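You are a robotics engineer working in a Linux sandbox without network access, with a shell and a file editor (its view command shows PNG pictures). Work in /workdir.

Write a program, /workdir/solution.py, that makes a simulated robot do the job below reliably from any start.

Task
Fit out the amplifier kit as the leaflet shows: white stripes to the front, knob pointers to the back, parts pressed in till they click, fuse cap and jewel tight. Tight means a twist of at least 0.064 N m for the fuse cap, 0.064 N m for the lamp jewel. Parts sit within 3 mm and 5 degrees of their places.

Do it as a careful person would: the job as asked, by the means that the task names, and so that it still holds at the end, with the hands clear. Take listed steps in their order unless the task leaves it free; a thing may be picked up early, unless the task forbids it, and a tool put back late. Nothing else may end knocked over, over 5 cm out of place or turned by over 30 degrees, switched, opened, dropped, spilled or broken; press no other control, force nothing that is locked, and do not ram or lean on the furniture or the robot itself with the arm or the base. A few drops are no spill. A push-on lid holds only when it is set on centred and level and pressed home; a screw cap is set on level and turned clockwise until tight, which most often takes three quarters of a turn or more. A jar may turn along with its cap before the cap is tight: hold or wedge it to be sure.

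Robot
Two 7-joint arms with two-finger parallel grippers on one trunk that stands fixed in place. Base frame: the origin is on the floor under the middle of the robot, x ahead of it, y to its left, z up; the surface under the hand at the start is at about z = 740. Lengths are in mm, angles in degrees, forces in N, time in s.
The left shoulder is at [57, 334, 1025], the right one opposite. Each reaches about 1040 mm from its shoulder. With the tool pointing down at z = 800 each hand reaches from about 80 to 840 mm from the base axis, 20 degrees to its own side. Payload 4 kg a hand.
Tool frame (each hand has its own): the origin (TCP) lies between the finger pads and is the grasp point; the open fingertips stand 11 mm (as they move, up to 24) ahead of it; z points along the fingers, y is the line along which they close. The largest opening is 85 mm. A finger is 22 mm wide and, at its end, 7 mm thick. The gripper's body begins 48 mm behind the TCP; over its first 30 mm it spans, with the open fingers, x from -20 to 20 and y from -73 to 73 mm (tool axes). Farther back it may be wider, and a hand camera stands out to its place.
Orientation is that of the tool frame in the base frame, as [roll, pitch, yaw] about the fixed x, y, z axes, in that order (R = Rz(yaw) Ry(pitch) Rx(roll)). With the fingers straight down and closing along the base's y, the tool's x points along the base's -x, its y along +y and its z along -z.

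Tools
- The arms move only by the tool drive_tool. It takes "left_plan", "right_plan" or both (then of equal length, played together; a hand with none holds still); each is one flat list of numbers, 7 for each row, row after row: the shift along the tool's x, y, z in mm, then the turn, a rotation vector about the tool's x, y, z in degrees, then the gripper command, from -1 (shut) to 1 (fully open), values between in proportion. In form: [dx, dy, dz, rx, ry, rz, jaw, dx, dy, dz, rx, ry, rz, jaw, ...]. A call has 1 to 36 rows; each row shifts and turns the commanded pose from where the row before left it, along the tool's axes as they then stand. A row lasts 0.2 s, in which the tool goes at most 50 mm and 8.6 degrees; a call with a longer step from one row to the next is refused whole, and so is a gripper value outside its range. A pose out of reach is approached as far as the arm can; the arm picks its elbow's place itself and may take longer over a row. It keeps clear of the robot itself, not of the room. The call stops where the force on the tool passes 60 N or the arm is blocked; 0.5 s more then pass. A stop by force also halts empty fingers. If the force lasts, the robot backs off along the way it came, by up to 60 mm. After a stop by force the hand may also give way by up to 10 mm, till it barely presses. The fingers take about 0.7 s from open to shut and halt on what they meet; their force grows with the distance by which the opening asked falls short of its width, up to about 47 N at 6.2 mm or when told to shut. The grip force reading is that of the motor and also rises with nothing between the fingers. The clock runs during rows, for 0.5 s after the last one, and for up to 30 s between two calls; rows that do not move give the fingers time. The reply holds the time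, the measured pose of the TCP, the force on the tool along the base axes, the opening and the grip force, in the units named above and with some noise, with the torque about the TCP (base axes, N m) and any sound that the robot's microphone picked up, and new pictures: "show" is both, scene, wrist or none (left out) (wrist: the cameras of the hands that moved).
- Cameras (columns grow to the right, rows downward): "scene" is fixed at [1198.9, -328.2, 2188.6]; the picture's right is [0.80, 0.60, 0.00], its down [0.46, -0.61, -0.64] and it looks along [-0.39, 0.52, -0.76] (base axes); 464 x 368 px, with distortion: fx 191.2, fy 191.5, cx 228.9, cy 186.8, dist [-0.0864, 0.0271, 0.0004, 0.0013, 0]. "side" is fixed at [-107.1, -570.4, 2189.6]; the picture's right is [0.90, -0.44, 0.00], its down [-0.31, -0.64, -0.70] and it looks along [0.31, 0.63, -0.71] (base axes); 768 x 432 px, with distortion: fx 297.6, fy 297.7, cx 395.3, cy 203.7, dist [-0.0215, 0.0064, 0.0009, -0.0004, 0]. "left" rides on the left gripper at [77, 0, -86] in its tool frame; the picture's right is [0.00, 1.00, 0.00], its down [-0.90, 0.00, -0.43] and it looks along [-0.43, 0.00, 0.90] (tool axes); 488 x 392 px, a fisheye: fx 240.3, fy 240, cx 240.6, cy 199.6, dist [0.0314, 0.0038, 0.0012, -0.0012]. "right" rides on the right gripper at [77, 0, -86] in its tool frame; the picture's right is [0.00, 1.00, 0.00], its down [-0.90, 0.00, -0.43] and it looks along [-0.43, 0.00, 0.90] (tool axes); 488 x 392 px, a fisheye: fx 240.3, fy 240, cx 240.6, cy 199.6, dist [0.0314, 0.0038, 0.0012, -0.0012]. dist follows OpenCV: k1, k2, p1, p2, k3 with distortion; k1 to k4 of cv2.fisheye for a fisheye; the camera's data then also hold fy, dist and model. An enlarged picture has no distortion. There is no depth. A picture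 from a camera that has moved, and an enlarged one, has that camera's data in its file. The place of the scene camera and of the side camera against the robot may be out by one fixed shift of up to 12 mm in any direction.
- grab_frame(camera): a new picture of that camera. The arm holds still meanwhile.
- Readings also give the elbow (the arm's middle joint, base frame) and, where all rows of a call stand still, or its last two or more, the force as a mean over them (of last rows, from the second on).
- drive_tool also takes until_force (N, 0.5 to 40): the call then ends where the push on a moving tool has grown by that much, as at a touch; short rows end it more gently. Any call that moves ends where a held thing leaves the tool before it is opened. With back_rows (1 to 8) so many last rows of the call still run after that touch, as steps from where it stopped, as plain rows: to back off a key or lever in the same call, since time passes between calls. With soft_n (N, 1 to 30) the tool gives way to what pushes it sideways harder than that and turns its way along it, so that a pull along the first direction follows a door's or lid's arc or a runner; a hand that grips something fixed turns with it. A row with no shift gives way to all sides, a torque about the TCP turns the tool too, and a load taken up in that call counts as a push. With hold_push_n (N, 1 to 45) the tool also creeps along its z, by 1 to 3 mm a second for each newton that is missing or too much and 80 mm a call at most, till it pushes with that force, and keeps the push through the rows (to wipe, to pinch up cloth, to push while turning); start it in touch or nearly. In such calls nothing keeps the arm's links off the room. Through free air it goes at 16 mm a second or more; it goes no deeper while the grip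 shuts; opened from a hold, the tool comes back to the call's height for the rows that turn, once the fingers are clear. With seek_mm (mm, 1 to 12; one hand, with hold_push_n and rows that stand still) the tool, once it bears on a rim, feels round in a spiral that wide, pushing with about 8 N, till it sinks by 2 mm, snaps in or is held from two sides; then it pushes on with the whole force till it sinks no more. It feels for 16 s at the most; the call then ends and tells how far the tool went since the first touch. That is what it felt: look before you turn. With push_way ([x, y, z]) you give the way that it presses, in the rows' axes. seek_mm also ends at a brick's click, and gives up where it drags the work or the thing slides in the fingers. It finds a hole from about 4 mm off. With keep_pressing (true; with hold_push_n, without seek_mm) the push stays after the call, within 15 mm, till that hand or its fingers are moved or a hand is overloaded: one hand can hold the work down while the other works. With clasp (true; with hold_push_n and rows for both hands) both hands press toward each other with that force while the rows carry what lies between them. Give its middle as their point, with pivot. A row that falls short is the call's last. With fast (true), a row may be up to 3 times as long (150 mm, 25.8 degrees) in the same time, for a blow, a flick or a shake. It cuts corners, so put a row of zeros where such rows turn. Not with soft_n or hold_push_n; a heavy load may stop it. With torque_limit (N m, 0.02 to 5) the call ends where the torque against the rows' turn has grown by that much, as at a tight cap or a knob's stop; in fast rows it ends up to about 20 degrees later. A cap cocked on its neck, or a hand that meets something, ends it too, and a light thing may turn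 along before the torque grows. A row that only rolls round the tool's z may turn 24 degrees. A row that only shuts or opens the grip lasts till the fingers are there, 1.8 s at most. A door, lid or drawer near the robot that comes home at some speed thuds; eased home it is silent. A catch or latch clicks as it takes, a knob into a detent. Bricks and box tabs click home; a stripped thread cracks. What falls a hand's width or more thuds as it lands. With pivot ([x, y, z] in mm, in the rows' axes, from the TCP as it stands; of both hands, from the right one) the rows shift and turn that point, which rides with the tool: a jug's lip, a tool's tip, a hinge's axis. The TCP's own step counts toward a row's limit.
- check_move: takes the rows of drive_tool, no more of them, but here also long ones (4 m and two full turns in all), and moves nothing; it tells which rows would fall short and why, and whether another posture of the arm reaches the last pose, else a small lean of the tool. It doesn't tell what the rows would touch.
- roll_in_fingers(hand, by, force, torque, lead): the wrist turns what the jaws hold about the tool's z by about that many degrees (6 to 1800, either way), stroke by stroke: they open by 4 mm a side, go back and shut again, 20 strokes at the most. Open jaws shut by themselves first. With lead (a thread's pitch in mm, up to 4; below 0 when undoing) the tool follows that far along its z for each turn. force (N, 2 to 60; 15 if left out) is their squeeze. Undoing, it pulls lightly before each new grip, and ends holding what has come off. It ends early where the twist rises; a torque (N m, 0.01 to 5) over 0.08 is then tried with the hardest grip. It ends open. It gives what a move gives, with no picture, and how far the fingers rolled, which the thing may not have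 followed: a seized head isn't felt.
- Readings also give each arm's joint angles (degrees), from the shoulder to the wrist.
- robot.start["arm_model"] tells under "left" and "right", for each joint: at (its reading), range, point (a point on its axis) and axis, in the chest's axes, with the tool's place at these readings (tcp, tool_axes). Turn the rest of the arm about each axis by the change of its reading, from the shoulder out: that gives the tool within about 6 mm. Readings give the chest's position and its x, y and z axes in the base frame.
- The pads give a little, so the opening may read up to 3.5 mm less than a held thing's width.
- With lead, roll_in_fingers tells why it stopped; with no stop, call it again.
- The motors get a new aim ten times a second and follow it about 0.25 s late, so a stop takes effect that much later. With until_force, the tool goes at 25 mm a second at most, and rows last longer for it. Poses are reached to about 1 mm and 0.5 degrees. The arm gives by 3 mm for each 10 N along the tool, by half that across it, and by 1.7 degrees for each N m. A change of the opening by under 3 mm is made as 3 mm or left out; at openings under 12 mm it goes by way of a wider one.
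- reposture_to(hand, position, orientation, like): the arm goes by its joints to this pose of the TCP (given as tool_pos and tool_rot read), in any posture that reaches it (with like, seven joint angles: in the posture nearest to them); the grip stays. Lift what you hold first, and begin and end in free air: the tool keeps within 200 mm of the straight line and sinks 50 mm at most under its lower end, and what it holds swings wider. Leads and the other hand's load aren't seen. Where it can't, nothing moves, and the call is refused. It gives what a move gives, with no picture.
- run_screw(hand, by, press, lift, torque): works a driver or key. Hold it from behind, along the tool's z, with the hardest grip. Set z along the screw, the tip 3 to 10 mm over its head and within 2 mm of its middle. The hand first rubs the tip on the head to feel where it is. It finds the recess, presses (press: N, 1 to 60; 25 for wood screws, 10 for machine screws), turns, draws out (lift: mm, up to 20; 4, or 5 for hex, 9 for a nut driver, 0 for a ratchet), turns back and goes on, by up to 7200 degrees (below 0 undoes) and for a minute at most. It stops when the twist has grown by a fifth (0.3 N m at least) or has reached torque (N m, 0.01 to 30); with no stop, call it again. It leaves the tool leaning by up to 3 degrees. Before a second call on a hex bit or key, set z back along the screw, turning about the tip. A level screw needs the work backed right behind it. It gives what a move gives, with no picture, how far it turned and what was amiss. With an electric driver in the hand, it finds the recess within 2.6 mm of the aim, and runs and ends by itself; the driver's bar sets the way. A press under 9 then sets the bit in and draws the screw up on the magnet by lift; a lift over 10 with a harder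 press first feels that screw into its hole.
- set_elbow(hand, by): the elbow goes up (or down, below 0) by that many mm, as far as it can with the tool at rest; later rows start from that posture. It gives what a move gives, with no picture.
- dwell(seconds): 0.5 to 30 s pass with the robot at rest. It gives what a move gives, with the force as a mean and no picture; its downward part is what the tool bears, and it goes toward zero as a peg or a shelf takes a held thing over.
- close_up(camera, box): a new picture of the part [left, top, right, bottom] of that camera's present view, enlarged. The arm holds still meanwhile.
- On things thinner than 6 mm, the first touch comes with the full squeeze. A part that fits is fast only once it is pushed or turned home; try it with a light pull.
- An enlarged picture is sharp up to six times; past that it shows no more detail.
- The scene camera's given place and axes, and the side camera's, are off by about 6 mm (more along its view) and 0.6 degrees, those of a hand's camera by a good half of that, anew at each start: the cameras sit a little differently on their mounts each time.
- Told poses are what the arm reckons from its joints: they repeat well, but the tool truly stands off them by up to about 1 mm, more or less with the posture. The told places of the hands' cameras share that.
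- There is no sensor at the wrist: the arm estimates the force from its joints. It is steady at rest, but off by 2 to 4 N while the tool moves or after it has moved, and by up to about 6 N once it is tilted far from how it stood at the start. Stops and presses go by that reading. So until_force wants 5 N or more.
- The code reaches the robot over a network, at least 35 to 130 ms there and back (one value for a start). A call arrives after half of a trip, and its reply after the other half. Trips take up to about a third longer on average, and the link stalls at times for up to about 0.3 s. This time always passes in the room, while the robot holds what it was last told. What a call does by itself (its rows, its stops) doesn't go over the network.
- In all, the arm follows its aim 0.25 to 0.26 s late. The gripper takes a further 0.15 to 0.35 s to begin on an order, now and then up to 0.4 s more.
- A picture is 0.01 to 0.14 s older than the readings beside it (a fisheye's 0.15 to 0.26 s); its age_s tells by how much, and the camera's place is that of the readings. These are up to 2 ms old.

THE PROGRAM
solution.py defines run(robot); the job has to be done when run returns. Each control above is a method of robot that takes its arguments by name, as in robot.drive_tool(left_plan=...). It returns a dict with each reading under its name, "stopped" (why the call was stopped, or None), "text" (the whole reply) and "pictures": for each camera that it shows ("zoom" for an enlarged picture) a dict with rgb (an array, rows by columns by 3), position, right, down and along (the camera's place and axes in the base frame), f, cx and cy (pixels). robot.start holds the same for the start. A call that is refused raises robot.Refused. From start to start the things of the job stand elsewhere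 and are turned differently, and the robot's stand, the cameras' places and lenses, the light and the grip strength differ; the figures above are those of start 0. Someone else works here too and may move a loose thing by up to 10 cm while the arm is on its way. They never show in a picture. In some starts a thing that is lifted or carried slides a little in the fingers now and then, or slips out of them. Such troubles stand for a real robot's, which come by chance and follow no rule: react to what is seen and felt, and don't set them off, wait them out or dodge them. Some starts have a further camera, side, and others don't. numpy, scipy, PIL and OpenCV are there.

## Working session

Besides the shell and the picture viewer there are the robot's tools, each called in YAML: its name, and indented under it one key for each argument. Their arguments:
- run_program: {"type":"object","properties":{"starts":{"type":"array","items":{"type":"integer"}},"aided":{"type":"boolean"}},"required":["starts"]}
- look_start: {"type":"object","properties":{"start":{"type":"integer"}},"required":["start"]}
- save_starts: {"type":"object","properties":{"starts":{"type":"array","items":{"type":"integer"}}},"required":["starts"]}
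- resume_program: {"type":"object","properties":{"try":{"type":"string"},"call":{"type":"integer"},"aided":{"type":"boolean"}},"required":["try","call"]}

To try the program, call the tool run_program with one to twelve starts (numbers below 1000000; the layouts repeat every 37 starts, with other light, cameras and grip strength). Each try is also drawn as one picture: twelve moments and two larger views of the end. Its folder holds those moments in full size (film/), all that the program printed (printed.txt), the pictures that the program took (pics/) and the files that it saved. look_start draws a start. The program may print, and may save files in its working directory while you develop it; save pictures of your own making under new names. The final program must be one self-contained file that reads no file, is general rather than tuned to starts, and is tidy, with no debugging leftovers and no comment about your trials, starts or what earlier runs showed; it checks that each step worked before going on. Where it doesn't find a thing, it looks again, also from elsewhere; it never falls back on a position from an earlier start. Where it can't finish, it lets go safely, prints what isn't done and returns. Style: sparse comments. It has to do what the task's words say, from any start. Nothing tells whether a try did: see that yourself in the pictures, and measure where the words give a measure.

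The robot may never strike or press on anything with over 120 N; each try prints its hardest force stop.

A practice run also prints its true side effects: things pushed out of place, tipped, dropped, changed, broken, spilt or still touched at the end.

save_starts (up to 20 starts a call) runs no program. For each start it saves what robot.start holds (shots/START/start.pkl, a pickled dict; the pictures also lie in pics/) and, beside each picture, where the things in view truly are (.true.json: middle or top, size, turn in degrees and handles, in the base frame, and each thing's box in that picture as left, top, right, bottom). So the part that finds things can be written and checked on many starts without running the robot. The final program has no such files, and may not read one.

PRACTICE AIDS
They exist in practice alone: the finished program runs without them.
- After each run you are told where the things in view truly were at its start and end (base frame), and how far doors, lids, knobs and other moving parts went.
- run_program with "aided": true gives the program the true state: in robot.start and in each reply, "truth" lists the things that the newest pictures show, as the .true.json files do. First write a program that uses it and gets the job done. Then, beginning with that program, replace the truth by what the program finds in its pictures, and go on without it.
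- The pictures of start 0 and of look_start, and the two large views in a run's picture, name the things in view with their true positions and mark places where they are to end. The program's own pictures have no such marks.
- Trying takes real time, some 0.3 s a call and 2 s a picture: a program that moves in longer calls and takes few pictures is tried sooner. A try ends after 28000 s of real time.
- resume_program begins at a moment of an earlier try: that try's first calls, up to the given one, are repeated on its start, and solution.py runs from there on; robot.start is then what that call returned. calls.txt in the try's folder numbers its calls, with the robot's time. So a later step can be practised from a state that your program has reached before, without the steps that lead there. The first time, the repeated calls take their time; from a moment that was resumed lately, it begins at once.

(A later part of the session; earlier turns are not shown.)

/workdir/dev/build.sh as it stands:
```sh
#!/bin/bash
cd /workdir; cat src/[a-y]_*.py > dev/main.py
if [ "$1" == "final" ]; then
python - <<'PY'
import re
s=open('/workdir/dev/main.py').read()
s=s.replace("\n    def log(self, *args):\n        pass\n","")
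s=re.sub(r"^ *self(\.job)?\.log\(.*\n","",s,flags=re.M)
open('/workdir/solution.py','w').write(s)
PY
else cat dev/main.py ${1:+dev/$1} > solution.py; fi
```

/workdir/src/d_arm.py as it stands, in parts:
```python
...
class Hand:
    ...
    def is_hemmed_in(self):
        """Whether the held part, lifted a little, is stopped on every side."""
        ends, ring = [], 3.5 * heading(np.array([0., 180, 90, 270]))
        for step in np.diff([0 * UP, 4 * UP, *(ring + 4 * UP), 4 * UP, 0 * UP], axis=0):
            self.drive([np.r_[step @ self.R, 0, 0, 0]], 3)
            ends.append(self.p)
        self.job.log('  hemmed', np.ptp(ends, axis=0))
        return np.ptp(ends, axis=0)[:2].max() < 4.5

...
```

```bash
cd /workdir && cat src/f_eyes.py
```

```text
# ---------------------------------------------------------------- looking round

class Station:
    """The robot at its bench, and what it has seen there."""

    def __init__(self, robot):
        self.robot, self.reply = robot, robot.start
        self.clicked = False        # a snap was heard, and no pop since
        self.shaken = []            # pressed parts that a hand was near when something popped
        self.hands, self.bench = [Hand(self, 0), Hand(self, 1)], Bench()
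        self.dice = np.random.default_rng(0)
        self.dismissed = []         # guesses that a close look did not bear out

    def note(self, reply):
        self.reply, heard = reply, str(reply.get('heard'))
        if 'snap' in heard or 'pop' in heard:
            self.clicked = heard.rfind('snap') > heard.rfind('pop')
        if 'pop' in heard and not any(hand.pulling for hand in self.hands):
            pressed = [part for part in self.bench.parts if part.fast and part.name in PRESSED]
            self.shaken += sorted(pressed, key=lambda part: min(hand.distance(part) for hand in self.hands))[:2]

    def go(self, hand, p, R):
        self.park(self.hands[1 - hand.index])
        unseen = [(0, 0, 0, 2000, 2000, 0, 828)] * int(np.linalg.norm((p - hand.p)[:2]) > 60)
        hand.travel(p, R, self.bench.obstacles() + unseen)

    def park(self, hand):
        p = np.array([380., 460. * hand.side, 1010.])
        if np.linalg.norm(hand.p - p) > 20:
            hand.travel(p, attitude(90. * hand.side, np.zeros(3)), self.bench.obstacles())

    def face(self, point, azimuth, slant, distance, hands=None, yaw=None, part=None):
        """Brings a camera to where it sees the point from about that side, slant and distance; returns its hand."""
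        n, obstacles, best = 1500, self.bench.obstacles(), (np.inf,)
        for spread in (1, 2.5, 4):
            miss = self.dice.normal(size=(n, 6)) * spread
            away = rot(UP, azimuth + 11 * miss[:, 0]) @ rot(ACROSS, slant + 6 * miss[:, 1]) @ UP
            eye = point + away * distance * np.exp(0.12 * miss[:, 2:3])
            turn = self.dice.uniform(0, 360, n) if yaw is None else yaw + 15 * miss[:, 3]
            R = attitude(turn, np.c_[12 * miss[:, 4:], np.zeros(n)])
            p = eye - R @ CAMERA
            aside = self.hands[0].pixel(((point - p)[:, None] @ R)[:, 0]) - (240, 135)
            cost = (miss[:, :3] ** 2).sum(1) + 0.3 * (miss[:, 3:] ** 2).sum(1) + ((aside / (60, 45)) ** 2).sum(1)
            keep = np.argsort(cost)[:400]
            p, R, away, cost = p[keep], R[keep], away[keep], cost[keep]
            if part:
                sight = (point + away[:, None] * np.arange(part.kind.radius, 150, 6)[:, None]).reshape(-1, 3)
                hidden = crowding(np.zeros((1, 4)), sight, np.eye(3), self.bench.obstacles(part), 0.5, 14)
                cost += np.minimum(hidden.reshape(len(p), -1).max(1), 30) / 2
            for hand in hands or self.hands:
                total = (cost + 0.5 * strain(hand.side, p, R) + crowding(hand.shape, p, R, obstacles, 15, 30)
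                         + np.linalg.norm(p - hand.p, axis=1) / 200 + np.linalg.norm(R - hand.R, axis=(1, 2)))
                k = total.argmin()
                best = min(best, (total[k], hand, p[k], R[k]), key=lambda option: option[0])
            if best[0] < 15 * spread:
                break
        if not np.isfinite(best[0]):
            raise Trouble('no camera gets a view of the place')
        self.go(*best[1:])
        return best[1]

    def sweep(self):
        """Wide pictures of the whole table."""
        views = []
        for hand in self.hands:
            for x, y in ((470, 500), (700, 500), (700, 290), (470, 290), (470, 80), (700, 80)):
                point = np.array([x, y * hand.side, TABLE])
                views.append(self.face(point, 180, 18 if x > 600 else 3, 350, [hand]).look_wide())
            hand.camera.balance(views[-6:])
        return views

    def find_kit(self):
        """Wide pictures, with the chassis, the block and the tray that they show."""
        for _ in range(3):
            views = self.sweep()
            score, block, tray = find_boards(views)
            fits = [adjust(views, frame, 10) for _, frame in find_frames('chassis', views, 320, 360)[:4]]
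            chassis, count = max(fits, key=lambda fit: fit[1])
            if count >= 4 and score > 0.45:
                return views, chassis, block, tray
        raise Trouble('the kit is not to be seen')

    def survey(self):
        """Finds the chassis, the boards and the parts, and learns how the cameras are mounted."""
        bench = self.bench
        wide, bench.chassis, bench.block, bench.tray = self.find_kit()
        bench.mark_back()
        bench.parts = [Part('rectifier', hole, UP) for frame in (bench.block, bench.tray) for hole in holes_of(frame)]
        sockets, near = {}, {}
        for hand in self.hands[::-1]:
            sockets[hand] = self.study_chassis(hand)
            name = max(('block', 'tray'), key=lambda name: getattr(bench, name).origin[1] * hand.side)
            middle = getattr(bench, name).at(0, 0, 770)
            near[name] = [self.face(middle, side, 22, 270, [hand]).look(middle, 270) for side in (140, 220)]
        for reach in (8, 3):
            bench.chassis, _ = adjust(sum(sockets.values(), wide), bench.chassis, reach, [h.camera for h in self.hands])
        for view in near['block'] + near['tray']:
            view.correct()
        for hand, views in sockets.items():
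            for view in views:
                self.note_misses(hand, view)

        bench.block, bench.tray = (refit(name, near[name], getattr(bench, name))[1] for name in ('block', 'tray'))
        bench.parts = []
        bench.find_stand(near['tray'])
        bench.admit([part for name in KINDS if KINDS[name].plug for part in bench.in_holes(name, near['block'])]
                    + bench.in_holes('fuse', near['tray']), 0.62)
        bench.admit([part for name in bench.missing() if not KINDS[name].plug
                     for part in bench.guesses(name, near['tray'], bench.tray.origin, 96, False, 6)], 0.72)
        for part in bench.parts:
            if part.kind.keyed:
                part.mark = clear_mark(part, near['block' if part.kind.plug else 'tray'], 25)
            if part.score < 0.85:
                part.score = 0
        self.search(wide + near['block'] + near['tray'])

    def study_chassis(self, hand):
        """Pictures of the sockets with the hand turned three ways, which shows how its camera is mounted."""
        near = min((self.bench.chassis.at(x, 0, SOCKET_TOP) for x in (-60, 0, 60)),
                   key=lambda point: np.linalg.norm(point - SHOULDER * (1, hand.side, 1)))
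        return [self.face(near, 180 if k == 0 else yaw, slant, distance, [hand], yaw).look(near, 220)
                for k, (yaw, slant, distance) in enumerate(((150 * hand.side, 20, 260), (60 * hand.side, 8, 190),
                                                            (-70 * hand.side, 8, 190)))]

    def note_misses(self, hand, view):
        seen = sightings(view, self.bench.chassis, 4)
        hand.misses += [(point, point - self.bench.chassis.at(*mark)) for mark, point in seen]
        return len(seen)

    def check_chassis(self):
        """Follows the chassis if it has shifted a little; tells whether it was seen."""
        was = self.bench.chassis
        points = [was.at(x, -60, DECK) for x in (-50, 50)]
        chassis, count = adjust([self.face(point, was.yaw - 90, 12, 280).look(point, 260) for point in points], was, 14)
        if count >= 3 and self.bench.follow('chassis', chassis, 2.5):
            for hand in self.hands:
                hand.misses = []
        return count >= 3

    def check_board(self, name):
        """The same for the block or the tray."""
        middle = getattr(self.bench, name).at(0, 0, 770)
        views = [self.face(middle, side, 22, 280).look(middle, 300) for side in (140, 220)]
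        score, frame = refit(name, views, getattr(self.bench, name))
        if score > 0.45:
            self.bench.follow(name, frame, 2.5)
        return score > 0.45

    def check_near(self, point):
        """Checks whatever could have been pushed by work at the point."""
        for name, half in HALVES.items():
            if getattr(self.bench, name).covers(point, half + 60):
                if not (self.check_chassis() if name == 'chassis' else self.check_board(name)):
                    self.check_kit()

    def check_kit(self):
        """Wide pictures; follows the chassis and the boards if these show them elsewhere."""
        views, *frames = self.find_kit()
        for name, frame in zip(HALVES, frames):
            if self.bench.follow(name, frame, 15):
                self.check_chassis() if name == 'chassis' else self.check_board(name)
        return views

    def search(self, views, middle=np.array([600., 0., 0.]), half=(288, 608)):
        """Takes a close look at whatever in the pictures resembles a missing part; returns all that it made of them."""
        def alike(guess, others):
            return sum(other.name == guess.name and guess.overlaps(other) for other in others)
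        bench, tried, found = self.bench, [], []
        guesses = [replace(guess, score=guess.score - 0.35 * alike(guess, self.dismissed))
                   for guess in bench.candidates(bench.missing(), views, middle, half, 6)]
        for guess in sorted(guesses, key=lambda guess: -guess.score):
            known = any(map(guess.overlaps, bench.parts)) or alike(guess, tried)
            if guess.name in bench.missing() and guess.score > 0.33 and not known and len(tried) < 12:
                tried.append(guess)
                with suppress(Trouble):
                    found.append(self.examine(guess))
                    bench.admit(found[-1:], 0.85)
                    self.dismissed += [guess] * int(found[-1].score < 0.5)
        bench.mark_back()
        return found

    def examine(self, guess):
        """The part's pose and score from two close pictures."""
        middle, sides = guess.middle, (140, 220)
        if guess.lying:
            sides = sorted(bearing(guess.axis) + np.array([25, 155, 205, 335]), key=lambda side: heading(side)[0])[:2]
        views = [self.face(middle, side, 32, 230, part=guess).look(middle, guess.kind.length + 60) for side in sides]
        part = self.bench.settled(guess, views)
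        if part.name in COVERS and part.score > 0.5 and not guess.home:
            return self.right_way_round(part, views)
        if part.upright and part.kind.keyed:
            part.mark = clear_mark(part, views, 25)
        return part

    def right_way_round(self, part, views):
        """Turns the pose of a shield or the cap to agree with how its two ends look."""
        def facing(end, view):
            return unit(view.eye - end.top) @ end.axis
        votes, other = [], reversed_part(part)
        for end in (part, other):
            if end.axis[2] > -0.5 and max(facing(end, view) for view in views) < 0.5:
                with suppress(Trouble):
                    views = views + [self.face(end.top, bearing(end.axis), 48, 200, part=part).look(end.top, 90)]
            view = max(views, key=lambda view: facing(end, view))
            votes.append(ramp(facing(end, view), 0.2, 0.5) * looks_like_top(end, view))
        return part if votes[0] >= votes[1] else replace(other, score=max(part.score, score_of(other, views[:2])))

    def look_for(self, name, near):
        """Searches round the point for a part that has gone, then the whole table."""
        near = np.r_[np.clip(near[:2], (300, -600), (780, 600)), TABLE]
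        found = self.search([self.face(near, side, 15, 310).look(near, 380) for side in (120, 240)], near, 144)
        if name in self.bench.missing():
            found += self.search(self.check_kit())
        self.bench.admit([part for part in found if part.name == name], 0.62)

    def find_mark(self, part):
        """Looks at an upright part from one side after another till its mark shows squarely."""
        first = self.bench.chassis.yaw - 90 if part.home else 180
        point, slant = (part.foot + 20 * UP, 38) if part.kind.plug else (part.top, 22)
        seen = []
        for turn in (0, 70, -70, 140, -140):
            side = bearing(seen[0][1]) if seen else first + turn
            view = self.face(point, side, slant, 210, part=part).look(part.middle, part.kind.length + 30)
            fit = fitted(part, [view], (0.8, 0.4, 0.2))
            if fit.score > 0.42:
                seen = sorted(seen + marks_seen(fit, [view]), key=lambda reading: reading[0])
            if seen and (seen[0][0] < 20 or len(seen) == 3):
                break
        part.mark = seen[0][1] if seen else None
```

```bash
cd /workdir && cat src/g_job.py; cat dev/h_log.py
```

```text
# ---------------------------------------------------------------- the job

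class Job(Station):
    def __init__(self, robot):
        super().__init__(robot)
        self.astray = {}            # where parts that have gone were last seen, by name
        self.source = None          # the held part as it was before it was taken
        self.reseated = Counter()

    def work(self):
        """Goes through the places in the leaflet's order, and back to any that comes undone."""
        steps, troubles = Counter(), Counter()
        while places := [place for place in PLACES if self.is_due(place) and steps[place] < 40 and troubles[place] < 7]:
            place = places[0]
            steps[place] += 1
            try:
                self.advance(place)
            except (Trouble, self.robot.Refused) as trouble:
                print(f'{place[0]}: {trouble}')
                troubles[place] += 1
                with suppress(Trouble, self.robot.Refused):
                    self.recover()
                if place[0] == 'shield' and not self.bench.at(place):    # it may have turned its valve
                    self.bench.at(('preamp', *place[1:])).mark = None
            for part in self.shaken:
                if not self.is_covered(part):
                    part.fast, part.mark = False, None
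            self.shaken = []

    def is_covered(self, part):
        return any(self.bench.at((cover, *part.home[1:])) for cover in COVERS if COVERS[cover] == part.name)

    def is_done(self, place):
        part = self.bench.at(place)
        if not (part and part.score and part.fast) or part.kind.keyed and part.mark is None:
            return False
        return abs(self.turn_wanted(part)) < (3 if self.reseated[place] < 3 else 4.5)

    def is_due(self, place):
        name, x, y = place
        return not self.is_done(place) and (name not in COVERS or self.is_done((COVERS[name], x, y)))

    def advance(self, place):
        part = self.bench.at(place)
        if not part:
            self.fetch(self.bench.target(place))
        elif not part.score or part.kind.keyed and part.mark is None:
            self.inspect(part)
        elif part.name in SCREWED:
            self.screw(part)
        elif part.name in PRESSED:
            self.reseat(part)
        else:
            part.fast = True

    def turn_wanted(self, part):
        return wrap(self.bench.chassis.yaw - 90 - bearing(part.mark)) if part.kind.keyed else 0

    def inspect(self, part):
        """Looks at a part whose pose is in doubt or whose mark is not known."""
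        if part.score:
            self.find_mark(part)
            if part.mark is None:
                self.doubt(part, 'its mark is not to be seen')
            return
        seen = self.examine(part)
        self.bench.parts.remove(part)
        self.bench.admit([seen], 0.85 if np.linalg.norm(seen.middle - part.middle) > 5 else 0.42 if part.home else 0.55)
        if seen not in self.bench.parts:
            self.astray[part.name] = part.middle

    def doubt(self, part, why, *failures):
        part.score, part.failures = 0, part.failures + failures
        raise Trouble(why)

    def fetch(self, target):
        """Does the next thing that brings a loose part nearer to the target."""
        bench, name = self.bench, target.name
        loose = [part for part in bench.parts if part.name == name and not part.home]
        unsure = [part for part in bench.parts if not part.score and not part.home]
        unsure += [part for part in loose if part.upright and part.kind.keyed and part.mark is None]
        if unsure:
            return self.inspect(unsure[0])
        if self.astray:
            return self.look_for(*self.astray.popitem())
        if not loose:
            self.look_for(name, (bench.block if target.kind.plug else bench.tray).origin)
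            if not any(part.name == name and not part.home for part in bench.parts):
                raise Trouble('none is to be seen')
            return None
        leg = cheapest(plan_leg(bench, part, target) for part in loose if part.upright)
        for part in sorted(loose, key=lambda part: not in_the_open(bench, part)):
            if leg.cost > 8 * REGRIP and not part.upright:
                leg = cheapest([leg, plan_leg(bench, part, target)])
        for part in loose:
            if leg.cost > 10 * REGRIP:
                leg = cheapest([leg, replace(room := plan_room(bench, part), cost=room.cost + 8 * REGRIP)])
        if not leg.part:
            self.doubt(loose[0], 'no grip reaches it')
        return self.drag(leg) if leg.dragged else self.carry(leg)

    def hover(self, hand, p, R):
        """Goes to just above the pose, clear of everything."""
        self.go(hand, p + UP * headroom(hand.shape, p[None], R[None], self.bench.obstacles(), 16), R)

    def reach_for(self, hand, part, hold, spin):
        """Brings the open fingers down round the part, after a last look at it."""
        def pose():
            return tuple(x[0, 0] for x in tool_poses(part, hold[None], [spin]))
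        hand.opening = part.kind.width + PLAY
        try:
            self.hover(hand, *pose())
        except Trouble as trouble:
            self.doubt(part, str(trouble), pose())
        fit = fitted(part, [hand.look(part.middle, part.kind.length + 40)], (0.5, 0.25))
        if fit.score < (0.3 if part.name == 'fuse' else 0.5) and not part.home:
            self.doubt(part, 'it is not where it was', pose())
        trust = ramp(fit.score, 0.5, 0.9)
        part.foot, part.axis = (part.foot + trust * fit.foot) / (1 + trust), unit(part.axis + trust * fit.axis)
        p, R = pose()
        entry = p - R[:, 2] * (0 if part.upright else hold[1] + 6)
        hand.settle(np.r_[entry[:2], hand.p[2]], R)
        stopped = hand.drive(hand.rows([(entry, R), (p, R)]), 2, until_force=8)
        if stopped and np.linalg.norm(hand.p - p) < 12:
            hand.move(p, R, 3, until_force=8)
        if np.linalg.norm(hand.p - p) > 3:
            self.doubt(part, 'the fingers met something on the way down', pose())

    def take(self, hand, part, hold, spin):
        self.reach_for(hand, part, hold, spin)
        held = part.moved(-hand.p @ hand.R, hand.R.T)
        part.fast, hand.pulling = False, bool(part.home)
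        hand.grip(0)
        hand.pulling = False
        if not hand.closed_on(part):
            self.doubt(part, f'the fingers closed to {hand.width} mm', (hand.p, hand.R))
        hand.held = replace(held, foot=held.foot * (1, 0, 1), axis=unit(held.axis * (1, 0, 1)))
        self.bench.parts.remove(part)
        self.source = part

    def release(self, hand, part):
        """Leaves the part where it is."""
        self.bench.parts.append(part)
        hand.held = None
        hand.grip(max(hand.width, part.kind.width) + PLAY)
        hand.rise(self.bench.obstacles())

    def carry(self, leg):
        hand = self.hands[leg.hand]
        self.take(hand, leg.part, leg.hold, leg.spin)
        self.source.failures += ((hand.p, hand.R),)
        self.put(hand, leg.goal)

    def drag(self, leg):
        """Slides a lying part a little way, between fingers that only just close on it."""
        hand, part, shift = self.hands[leg.hand], leg.part, leg.goal.foot - leg.part.foot
        self.reach_for(hand, part, leg.hold, leg.spin)
        hand.grip(part.kind.width - 2.5)
        start = hand.p
        hand.move(start + shift + 0.5 * UP, stride=5, until_force=12)
        self.bench.parts.remove(part)
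        self.release(hand, replace(part, foot=part.foot + (hand.p - start) * (1, 1, 0), score=0,
                                   failures=part.failures + ((start, hand.R),)))
        self.check_near(part.middle)

    def check_hold(self, hand):
        """Follows the held part's mark, where the camera sees it, in case it has turned in the fingers."""
        part = hand.carried
        if not hand.closed_on(part):
            raise Trouble('it slipped out of the fingers')
        if part.kind.keyed and part.upright and self.source.upright:
            mark = clear_mark(part, [hand.look(part.middle, part.kind.length + 40)], 22)
            if mark is not None and mark @ part.mark > 0.9:
                hand.held.mark = mark @ hand.R

    def aim(self, hand, goal):
        """The goal, corrected by where this hand's camera sees, and saw, the sockets and dials round it."""
        fresh = self.note_misses(hand, hand.look(goal.foot, 240))
        if not hand.misses:
            return goal
        points, misses = np.array(hand.misses).transpose(1, 0, 2)
        weights = 0.8 ** np.arange(len(points))[::-1] / (1 + (np.linalg.norm(points - goal.foot, axis=1) / 60) ** 2)
        weights[:len(points) - fresh] *= 0.3
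        return replace(goal, foot=goal.foot + weights @ misses / weights.sum() + hand.drift * (goal.name == 'shield'))

    def put(self, hand, goal):
        """Carries the held part to the goal, sets it in, and presses it home if that is its place."""
        self.hover(hand, *hand.pose_for(goal))
        height, self.clicked = hand.p[2], False
        for spiral in (3, 6, 10):
            self.check_hold(hand)
            aimed = self.aim(hand, goal) if goal.home else goal
            p, R = hand.pose_for(aimed)
            hand.settle(np.r_[p[:2], height], R)
            if self.set_in(hand, aimed, min(spiral, goal.kind.radius)):
                break
            hand.settle(np.r_[hand.p[:2], height], R, 10)
        else:
            raise Trouble('it does not go in')
        if goal.home and goal.name in PRESSED:
            self.press(hand, goal)
        else:
            in_hole = goal.upright and (goal.kind.plug or goal.name == 'fuse')
            self.release(hand, replace(goal, mark=None, fast=bool(goal.home) and goal.name == 'fuse',
                                       score=float(in_hole or bool(goal.home))))

    def set_in(self, hand, goal, spiral):
        """Lets the held part down into its place, feeling round if it catches; tells whether it got there."""
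        def gap():
            return hand.carried.foot[2] - goal.foot[2]

        def is_in():
            return self.clicked or gap() < 0.6 * depth or has_sunk(first, gap(), depth)
        p, R = hand.pose_for(goal)
        depth = self.bench.depth(goal)
        hand.touch_down(p + (depth + 5) * UP, R, 45)
        hand.touch_down(p - 15 * UP, R, 2.5)
        if not hand.closed_on(goal):
            raise Trouble('it slipped out of the fingers')
        first = gap()
        if first > depth + 0.45 * goal.kind.length + 4:
            return False
        if goal.name == 'shield' and depth:
            found = hand.peck(p, R, depth)
        else:
            for _ in range(3 * bool(depth)):
                before = gap()
                if is_in():
                    break
                hand.seek(spiral)
                if before - gap() < 2:
                    break
            found = not depth or is_in()
        if goal.name == 'fuse' and depth:    # it is as low beside its holder as in it
            return hand.is_hemmed_in()
        low = gap()
        if found or not hand.lift_off(depth + 6):
            hand.held.foot = hand.held.foot + (1 - gap()) * UP @ hand.R
            return True
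        if goal.name != 'shield':    # if the rim is that much higher, the part has slid in the fingers and was in
            beside = p + (3 if goal.name in SCREWED else 5) * R[:, 1]
            hand.move(np.r_[beside[:2], hand.p[2]], R)
            hand.touch_down(beside, R, 2.5)
            if has_sunk(gap(), low, depth):
                hand.held.foot = hand.held.foot + (1 - low) * UP @ hand.R
        return False

    def press(self, hand, goal):
        """Turns the held part, which stands in its place, till its mark is true, and presses it till it clicks."""
        self.check_hold(hand)
        part = hand.carried
        if abs(self.turn_wanted(part)) > 1:
            R = rot(UP, self.turn_wanted(part))
            hand.move(part.foot + R @ (hand.p - part.foot), R @ hand.R)
        for force in (25, 35, 45, 45):
            if not self.clicked:
                hand.push(force)
        if not self.clicked:
            hand.drive([np.r_[-2.5 * UP @ hand.R, 0, 0, 0]] * 3, 2)
        hand.push(5)
        goal = replace(goal, mark=None)
        if not self.clicked or self.shaken and goal.name in COVERS:
            why = 'the valve under it has come loose' if self.clicked else 'it does not click'
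            self.pull(hand, replace(goal, fast=True))
            raise Trouble(why)
        self.release(hand, goal)
        goal.fast = self.clicked

    def reseat(self, part):
        """Draws a part that is loose or turned off its seat, and puts it in anew."""
        index, hold, spin, _ = plan_strokes(self.bench, part, [10], facing=True)
        hand = self.hands[index]
        self.reseated[part.home] += 1
        self.take(hand, part, hold, spin - 5)
        self.pull(hand, replace(part, fast=True))
        self.source = replace(stops_for(self.bench, part, part.foot)[0], mark=part.frame[:, 0])
        self.put(hand, self.bench.target(part.home))

    def pull(self, hand, part):
        """Draws the held part off its seat, or else leaves it there."""
        start, resting, hand.pulling = hand.p, hand.reading('wrist_force')[2], True
        for _ in range(10):
            hand.drive([np.r_[2 * UP @ hand.R, 0, 0, 0]] * 2, 3)
            lift, free = hand.p[2] - start[2], resting - hand.reading('wrist_force')[2] < 7
            self.log('  pull', hand.p - start, hand.reading('wrist_force'), round(resting, 1))
            if lift > (6 if free else 14):
                break
        hand.pulling = False
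        if not free:
            hand.move(start, stride=4)
            hand.push(5)
            self.release(hand, replace(part, mark=None))
            raise Trouble('it does not come off')

    def screw(self, part):
        """Turns the part clockwise, stroke by stroke, till the fingers slip on it."""
        index, hold, spin, sweep = plan_strokes(self.bench, part, (20, 30, 45, 60, 90, 120))
        hand = self.hands[index]
        self.reach_for(hand, part, hold, spin)
        poses = list(zip(*(x[0] for x in tool_poses(part, hold[None], np.linspace(spin, spin - sweep, 7)))))

        def stroke(poses, readings):
            total, step = 0, 6 // readings
            for k in range(0, 6, step):
                hand.pass_through(poses[k + 1:k + step + 1] if hold[0] else [poses[k + step]], 0, poses[k])
                lever = np.cross(hand.p - part.foot, hand.reading('wrist_force')) / 1000
                total += (hand.reading('wrist_torque') + lever)[2]
            return total / readings
        tight = 0
        for _ in range(int(2200 / sweep)):
            hand.grip(0)
            if not hand.closed_on(part):
                self.doubt(part, f'the fingers closed to {hand.width} mm')
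            readings = 6 if tight else 2
            torque = stroke(poses, readings)
            hand.grip(part.kind.width + PLAY)
            torque -= stroke(poses[::-1], readings)
            self.log('stroke', part.name, _ * sweep, sweep, hold[0], readings, round(torque, 2))
            tight = tight + 1 if torque > 0.15 else 0
            if tight == 3:
                part.fast = True
                return
        self.doubt(part, 'it does not come tight')

    def let_go(self):
        """Puts back what a hand still holds, or else sets it down on the mat, and draws the open hands up."""
        for hand in self.hands:
            with suppress(Trouble, self.robot.Refused):
                if hand.opening == 0:
                    hand.drive([], 4)
                if hand.held and hand.closed_on(hand.held):
                    self.put(hand, self.source)
                    self.bench.parts[-1].mark = None
            with suppress(Trouble, self.robot.Refused):
                if hand.held and hand.closed_on(hand.held):
                    spot = free_spots(self.bench, None, np.r_[430, 300 * hand.side, TABLE], 1)[0]
                    self.hover(hand, hand.p + spot - hand.carried.middle, hand.R)
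            with suppress(Trouble, self.robot.Refused):
                if hand.held and hand.closed_on(hand.held):
                    hand.touch_down(hand.p - 250 * UP, hand.R, 45)
                    self.release(hand, replace(hand.carried, mark=None, score=0, fast=False))
                elif hand.held:
                    self.astray[hand.held.name] = hand.carried.middle
                if hand.opening == 0:
                    hand.held = None
                    hand.grip(hand.width + PLAY)
                hand.rise(self.bench.obstacles())

    def recover(self):
        points = [hand.p for hand in self.hands if hand.held or hand.p[2] < 940]
        self.let_go()
        for point in points:
            self.check_near(point)

    def log(self, *args):
        pass


def run(robot):
    job = Job(robot)
    try:
        job.survey()
        job.work()
    except (Trouble, robot.Refused) as trouble:
        print(trouble)
    finally:
        job.let_go()
        for hand in job.hands:
            with suppress(Trouble, robot.Refused):
                job.park(hand)
    for name, x, y in PLACES:
        if not job.is_done((name, x, y)):
            print(f'Not done: the {name} at {x}, {y} mm on the chassis')

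import pickle, time, traceback, functools, resource
np.set_printoptions(precision=2, suppress=True, linewidth=250)
NM={'rectifier valve':'rectifier','output valve':'output','plug-in capacitor':'capacitor','preamp valve':'preamp','valve shield':'shield','mains fuse':'fuse','control knob':'knob','fuse cap':'cap','lamp jewel':'jewel'}
class D: limit=6000; said=0; most=10; calls=0; truth=[]; job=None; f=None; ev=None; t=0; t0=time.time(); views=[]
def L(*a):
    if D.f is None: D.f=open('log.txt','w')
    print(f'{D.calls:4d} {D.t:6.1f}',*a,file=D.f,flush=True)
def EV(kind,**k):
    if D.ev is None: D.ev=open('events.pkl','wb')
    pickle.dump(dict(kind=kind,call=D.calls,truth=D.truth,**k),D.ev); D.ev.flush()
def ppack(p): return None if p is None else (p.name,p.foot,p.axis,p.mark,p.home,p.fast,p.score,p.failures)
def bpack(b): return dict(parts=[ppack(p) for p in b.parts],frames=[f and (f.origin,f.yaw) for f in (b.chassis,b.block,b.tray,b.stand)],back=b.back)
class Proxy:
    def __init__(s,r): s.r=r; s.start=r.start; s.Refused=r.Refused
    def __getattr__(s,n):
        def call(**k):
            if time.time()-D.t0>D.limit or D.said>D.most: raise SystemExit('watchdog')
            D.calls+=1; r=getattr(s.r,n)(**k); D.t=r.get('t',D.t)
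            if n=='close_up': D.truth=r.get('truth',[])
            if 'crack' in str(r.get('heard')) or 'thud' in str(r.get('heard')): L('!!!!',r.get('heard'))
            if n!='drive_tool' and r.get('heard'): L('   heard',n,r.get('heard'))
            if n=='reposture_to': L('   reposture',k['hand'],np.array(k['position']))
            if n=='drive_tool' and (r['stopped'] or r.get('heard') or 'hold_push_n' in k):
                h='left' if 'left_plan' in k else 'right'
                L('   drive',*[f'{a[:5]}={b}' for a,b in k.items() if 'plan' not in a and a!='push_way'],np.array(r[h+'_tool_pos']),'F',np.array(r[h+'_wrist_force']),'w',r[h+'_grip_width'],r.get('heard') or '',(r['stopped'] or '').split(': ')[-1][:45])
            return r
        return call
def near(p):
    c=[(np.linalg.norm(np.array(t['centre'])-p.middle),i) for i,t in enumerate(D.truth) if NM.get(t['name'])==p.name]
    return D.truth[min(c)[1]] if c and min(c)[0]<25 else None
def vs(p,R=np.eye(3)):
    t=near(p)
    if not t: return 'no truth'
    m='' if p.mark is None or not p.kind.keyed or not p.upright else f" dyaw {wrap(bearing(p.mark)-t['yaw']+90):.0f}"
    return f"err {np.round((p.middle-t['centre'])@R,1)} tilt {t['tilt']}/{np.degrees(np.arccos(np.clip(p.axis[2],-1,1))):.0f}{m}"
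def after(cls,name):
    def deco(g):
        f=getattr(cls,name)
        @functools.wraps(f)
        def w(*a,**k):
            n=len(D.views); r=f(*a,**k); g(r,D.views[n:],*a,**k); return r
        setattr(cls,name,w)
    return deco
_shoot=Hand.shoot
def shoot(self,box):
    v=_shoot(self,box); D.views.append(dict(call=D.calls,hand=self.index,fix=np.r_[self.camera.fix,self.camera.offset],cast=self.camera.cast.copy(),p=self.p,R=self.R,w=self.width)); return v
Hand.shoot=shoot
def log(self,*a): L(*a)
Job.log=log
def before(cls,name):
    def deco(g):
        f=getattr(cls,name)
        @functools.wraps(f)
        def w(*a,**k):
            g(*a,**k); return f(*a,**k)
        setattr(cls,name,w)
    return deco
def state(st,*a): EV('state',misses=[h.misses for h in st.hands],astray=st.astray,**bpack(st.bench))
for n in ('fetch','inspect','reseat','screw'): before(Job,n)(state)
@after(Station,'survey')
def _(r,V,st):
    b=st.bench; L('survey',*[f'{f.origin[:2].round()}{f.yaw:.0f}' for f in (b.chassis,b.block,b.tray)],'missing',b.missing(),' '.join(f"{p.name[:3]}{'' if p.upright else '_L'}:{p.score:.2f}" for p in b.parts),'back',round(b.back),'off',st.hands[0].camera.offset[:2].round(1),round(time.time()-D.t0))
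    EV('survey',views=V,fixes=[(np.r_[h.camera.fix,h.camera.offset],h.camera.cast) for h in st.hands],**bpack(b))
@after(Station,'examine')
def _(r,V,st,p): L(' examine',p.name,f'{p.score:.2f}->{r.score:.2f}',r.middle.round(1),r.axis,vs(r)); EV('examine',views=V,guess=ppack(p),part=ppack(r),score=r.score)
@before(Station,'search')
def _(st,views,*a): EV('search',views=D.views[-len(views):],args=a,**bpack(st.bench)); L(' search',st.bench.missing(),len(views))
@after(Station,'find_mark')
def _(r,V,st,p): L(' mark',p.name,p.home and p.home[1:],len(V),vs(p),'' if p.mark is None or not p.home else f'wanted {st.turn_wanted(p):.1f}'); EV('mark',views=V,part=ppack(p))
@after(Station,'check_chassis')
def _(r,V,st): L(' chassis',r,st.bench.chassis)
@after(Station,'check_board')
def _(r,V,st,n): L(' board',n,r,getattr(st.bench,n)); EV('board',views=V,name=n,**bpack(st.bench))
def leg(st,l):
    L('DRAG' if l.dragged else 'LEG',l.part.name,l.part.middle.round(),'LR'[l.hand],l.hold[:3],'spin',l.spin,f'cost {l.cost:.0f}',l.goal.home or f'stop {l.goal.foot.round()} {l.goal.axis}',round(time.time()-D.t0)); EV('leg',part=ppack(l.part),goal=ppack(l.goal),**bpack(st.bench))
before(Job,'carry')(leg); before(Job,'drag')(leg)
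@before(Job,'reseat')
def _(st,p): L('RESEAT',p.home,p.fast)
@before(Job,'screw')
def _(st,p): L('SCREW',p.home)
_rf=Job.reach_for
def rf(st,h,p,hold,spin):
    global fitted
    f0=fitted
    def f(part,views,*a):
        fit=f0(part,views,*a); L('  reach',part.name,f'{fit.score:.2f}','moved',np.round(fit.middle-part.middle,1),vs(fit)); EV('reach',views=D.views[-1:],part=ppack(part),fit=ppack(fit),score=fit.score); return fit
    fitted=f
    try: return _rf(st,h,p,hold,spin)
    finally: fitted=f0
Job.reach_for=rf
@after(Job,'take')
def _(r,V,st,h,p,*a): L('  took w',h.width)
_ch=Job.check_hold
def ch(st,h):
    was=replace(h.held); n=len(D.views); _ch(st,h)
    if len(D.views)>n: L('  hold w',h.width,'was',vs(was.moved(h.p,h.R),h.R),'| turned',round(wrap(bearing(h.carried.mark)-bearing(was.moved(h.p,h.R).mark)),1)); EV('hold',views=D.views[-1:],held=ppack(was),now=ppack(h.held))
Job.check_hold=ch
_aim=Job.aim
def aim(st,h,g):
    n=len(h.misses); r=_aim(st,h,g); L('  aim',(r.foot-g.foot)[:2],'fresh',len(h.misses)-n,vs(h.carried,h.R)); EV('aim',views=D.views[-1:],goal=ppack(g),held=ppack(h.held)); return r
Job.aim=aim
_si=Job.set_in
def si(st,h,g,*a):
    was=replace(h.held); r=_si(st,h,g,*a); L('  set_in',r,'off',(was.moved(h.p,h.R).foot-g.foot).round(1)); return r
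Job.set_in=si
@before(Job,'recover')
def _(st): L('RECOVER')
_print=print
def print(*a,**k):
    if 'file' not in k: L('SAID',*a); D.said+=1
    _print(*a,**k)
@after(Job,'advance')
def _(r,V,st,place):
    if st.is_done(place): L('DONE',place)
    if st.shaken: L('SHAKEN',[p.home for p in st.shaken])
_run=run
def run(robot):
    try: _run(Proxy(robot))
    except BaseException: L(traceback.format_exc()); _print(traceback.format_exc()[-200:])
    L('end',round(time.time()-D.t0),'cpu',round(time.process_time()),'MB',resource.getrusage(resource.RUSAGE_SELF).ru_maxrss//1000)
```

```bash
cd /workdir && sed -i 's/\[:2\].max() < 4.5/[:2].max() < 4/' src/d_arm.py && grep -n "max() < 4" src/d_arm.py && dev/build.sh h_log.py && python -c "import ast;ast.parse(open('solution.py').read())" && wc -l solution.py; df -h /workdir | tail -1; free -g | head -2
```

```text
223:        return np.ptp(ends, axis=0)[:2].max() < 4
2049 solution.py
/dev/vda        252G  5.4G   76G   7% /
               total        used        free      shared  buff/cache   available
Mem:               3           0           3           0           0           3
```

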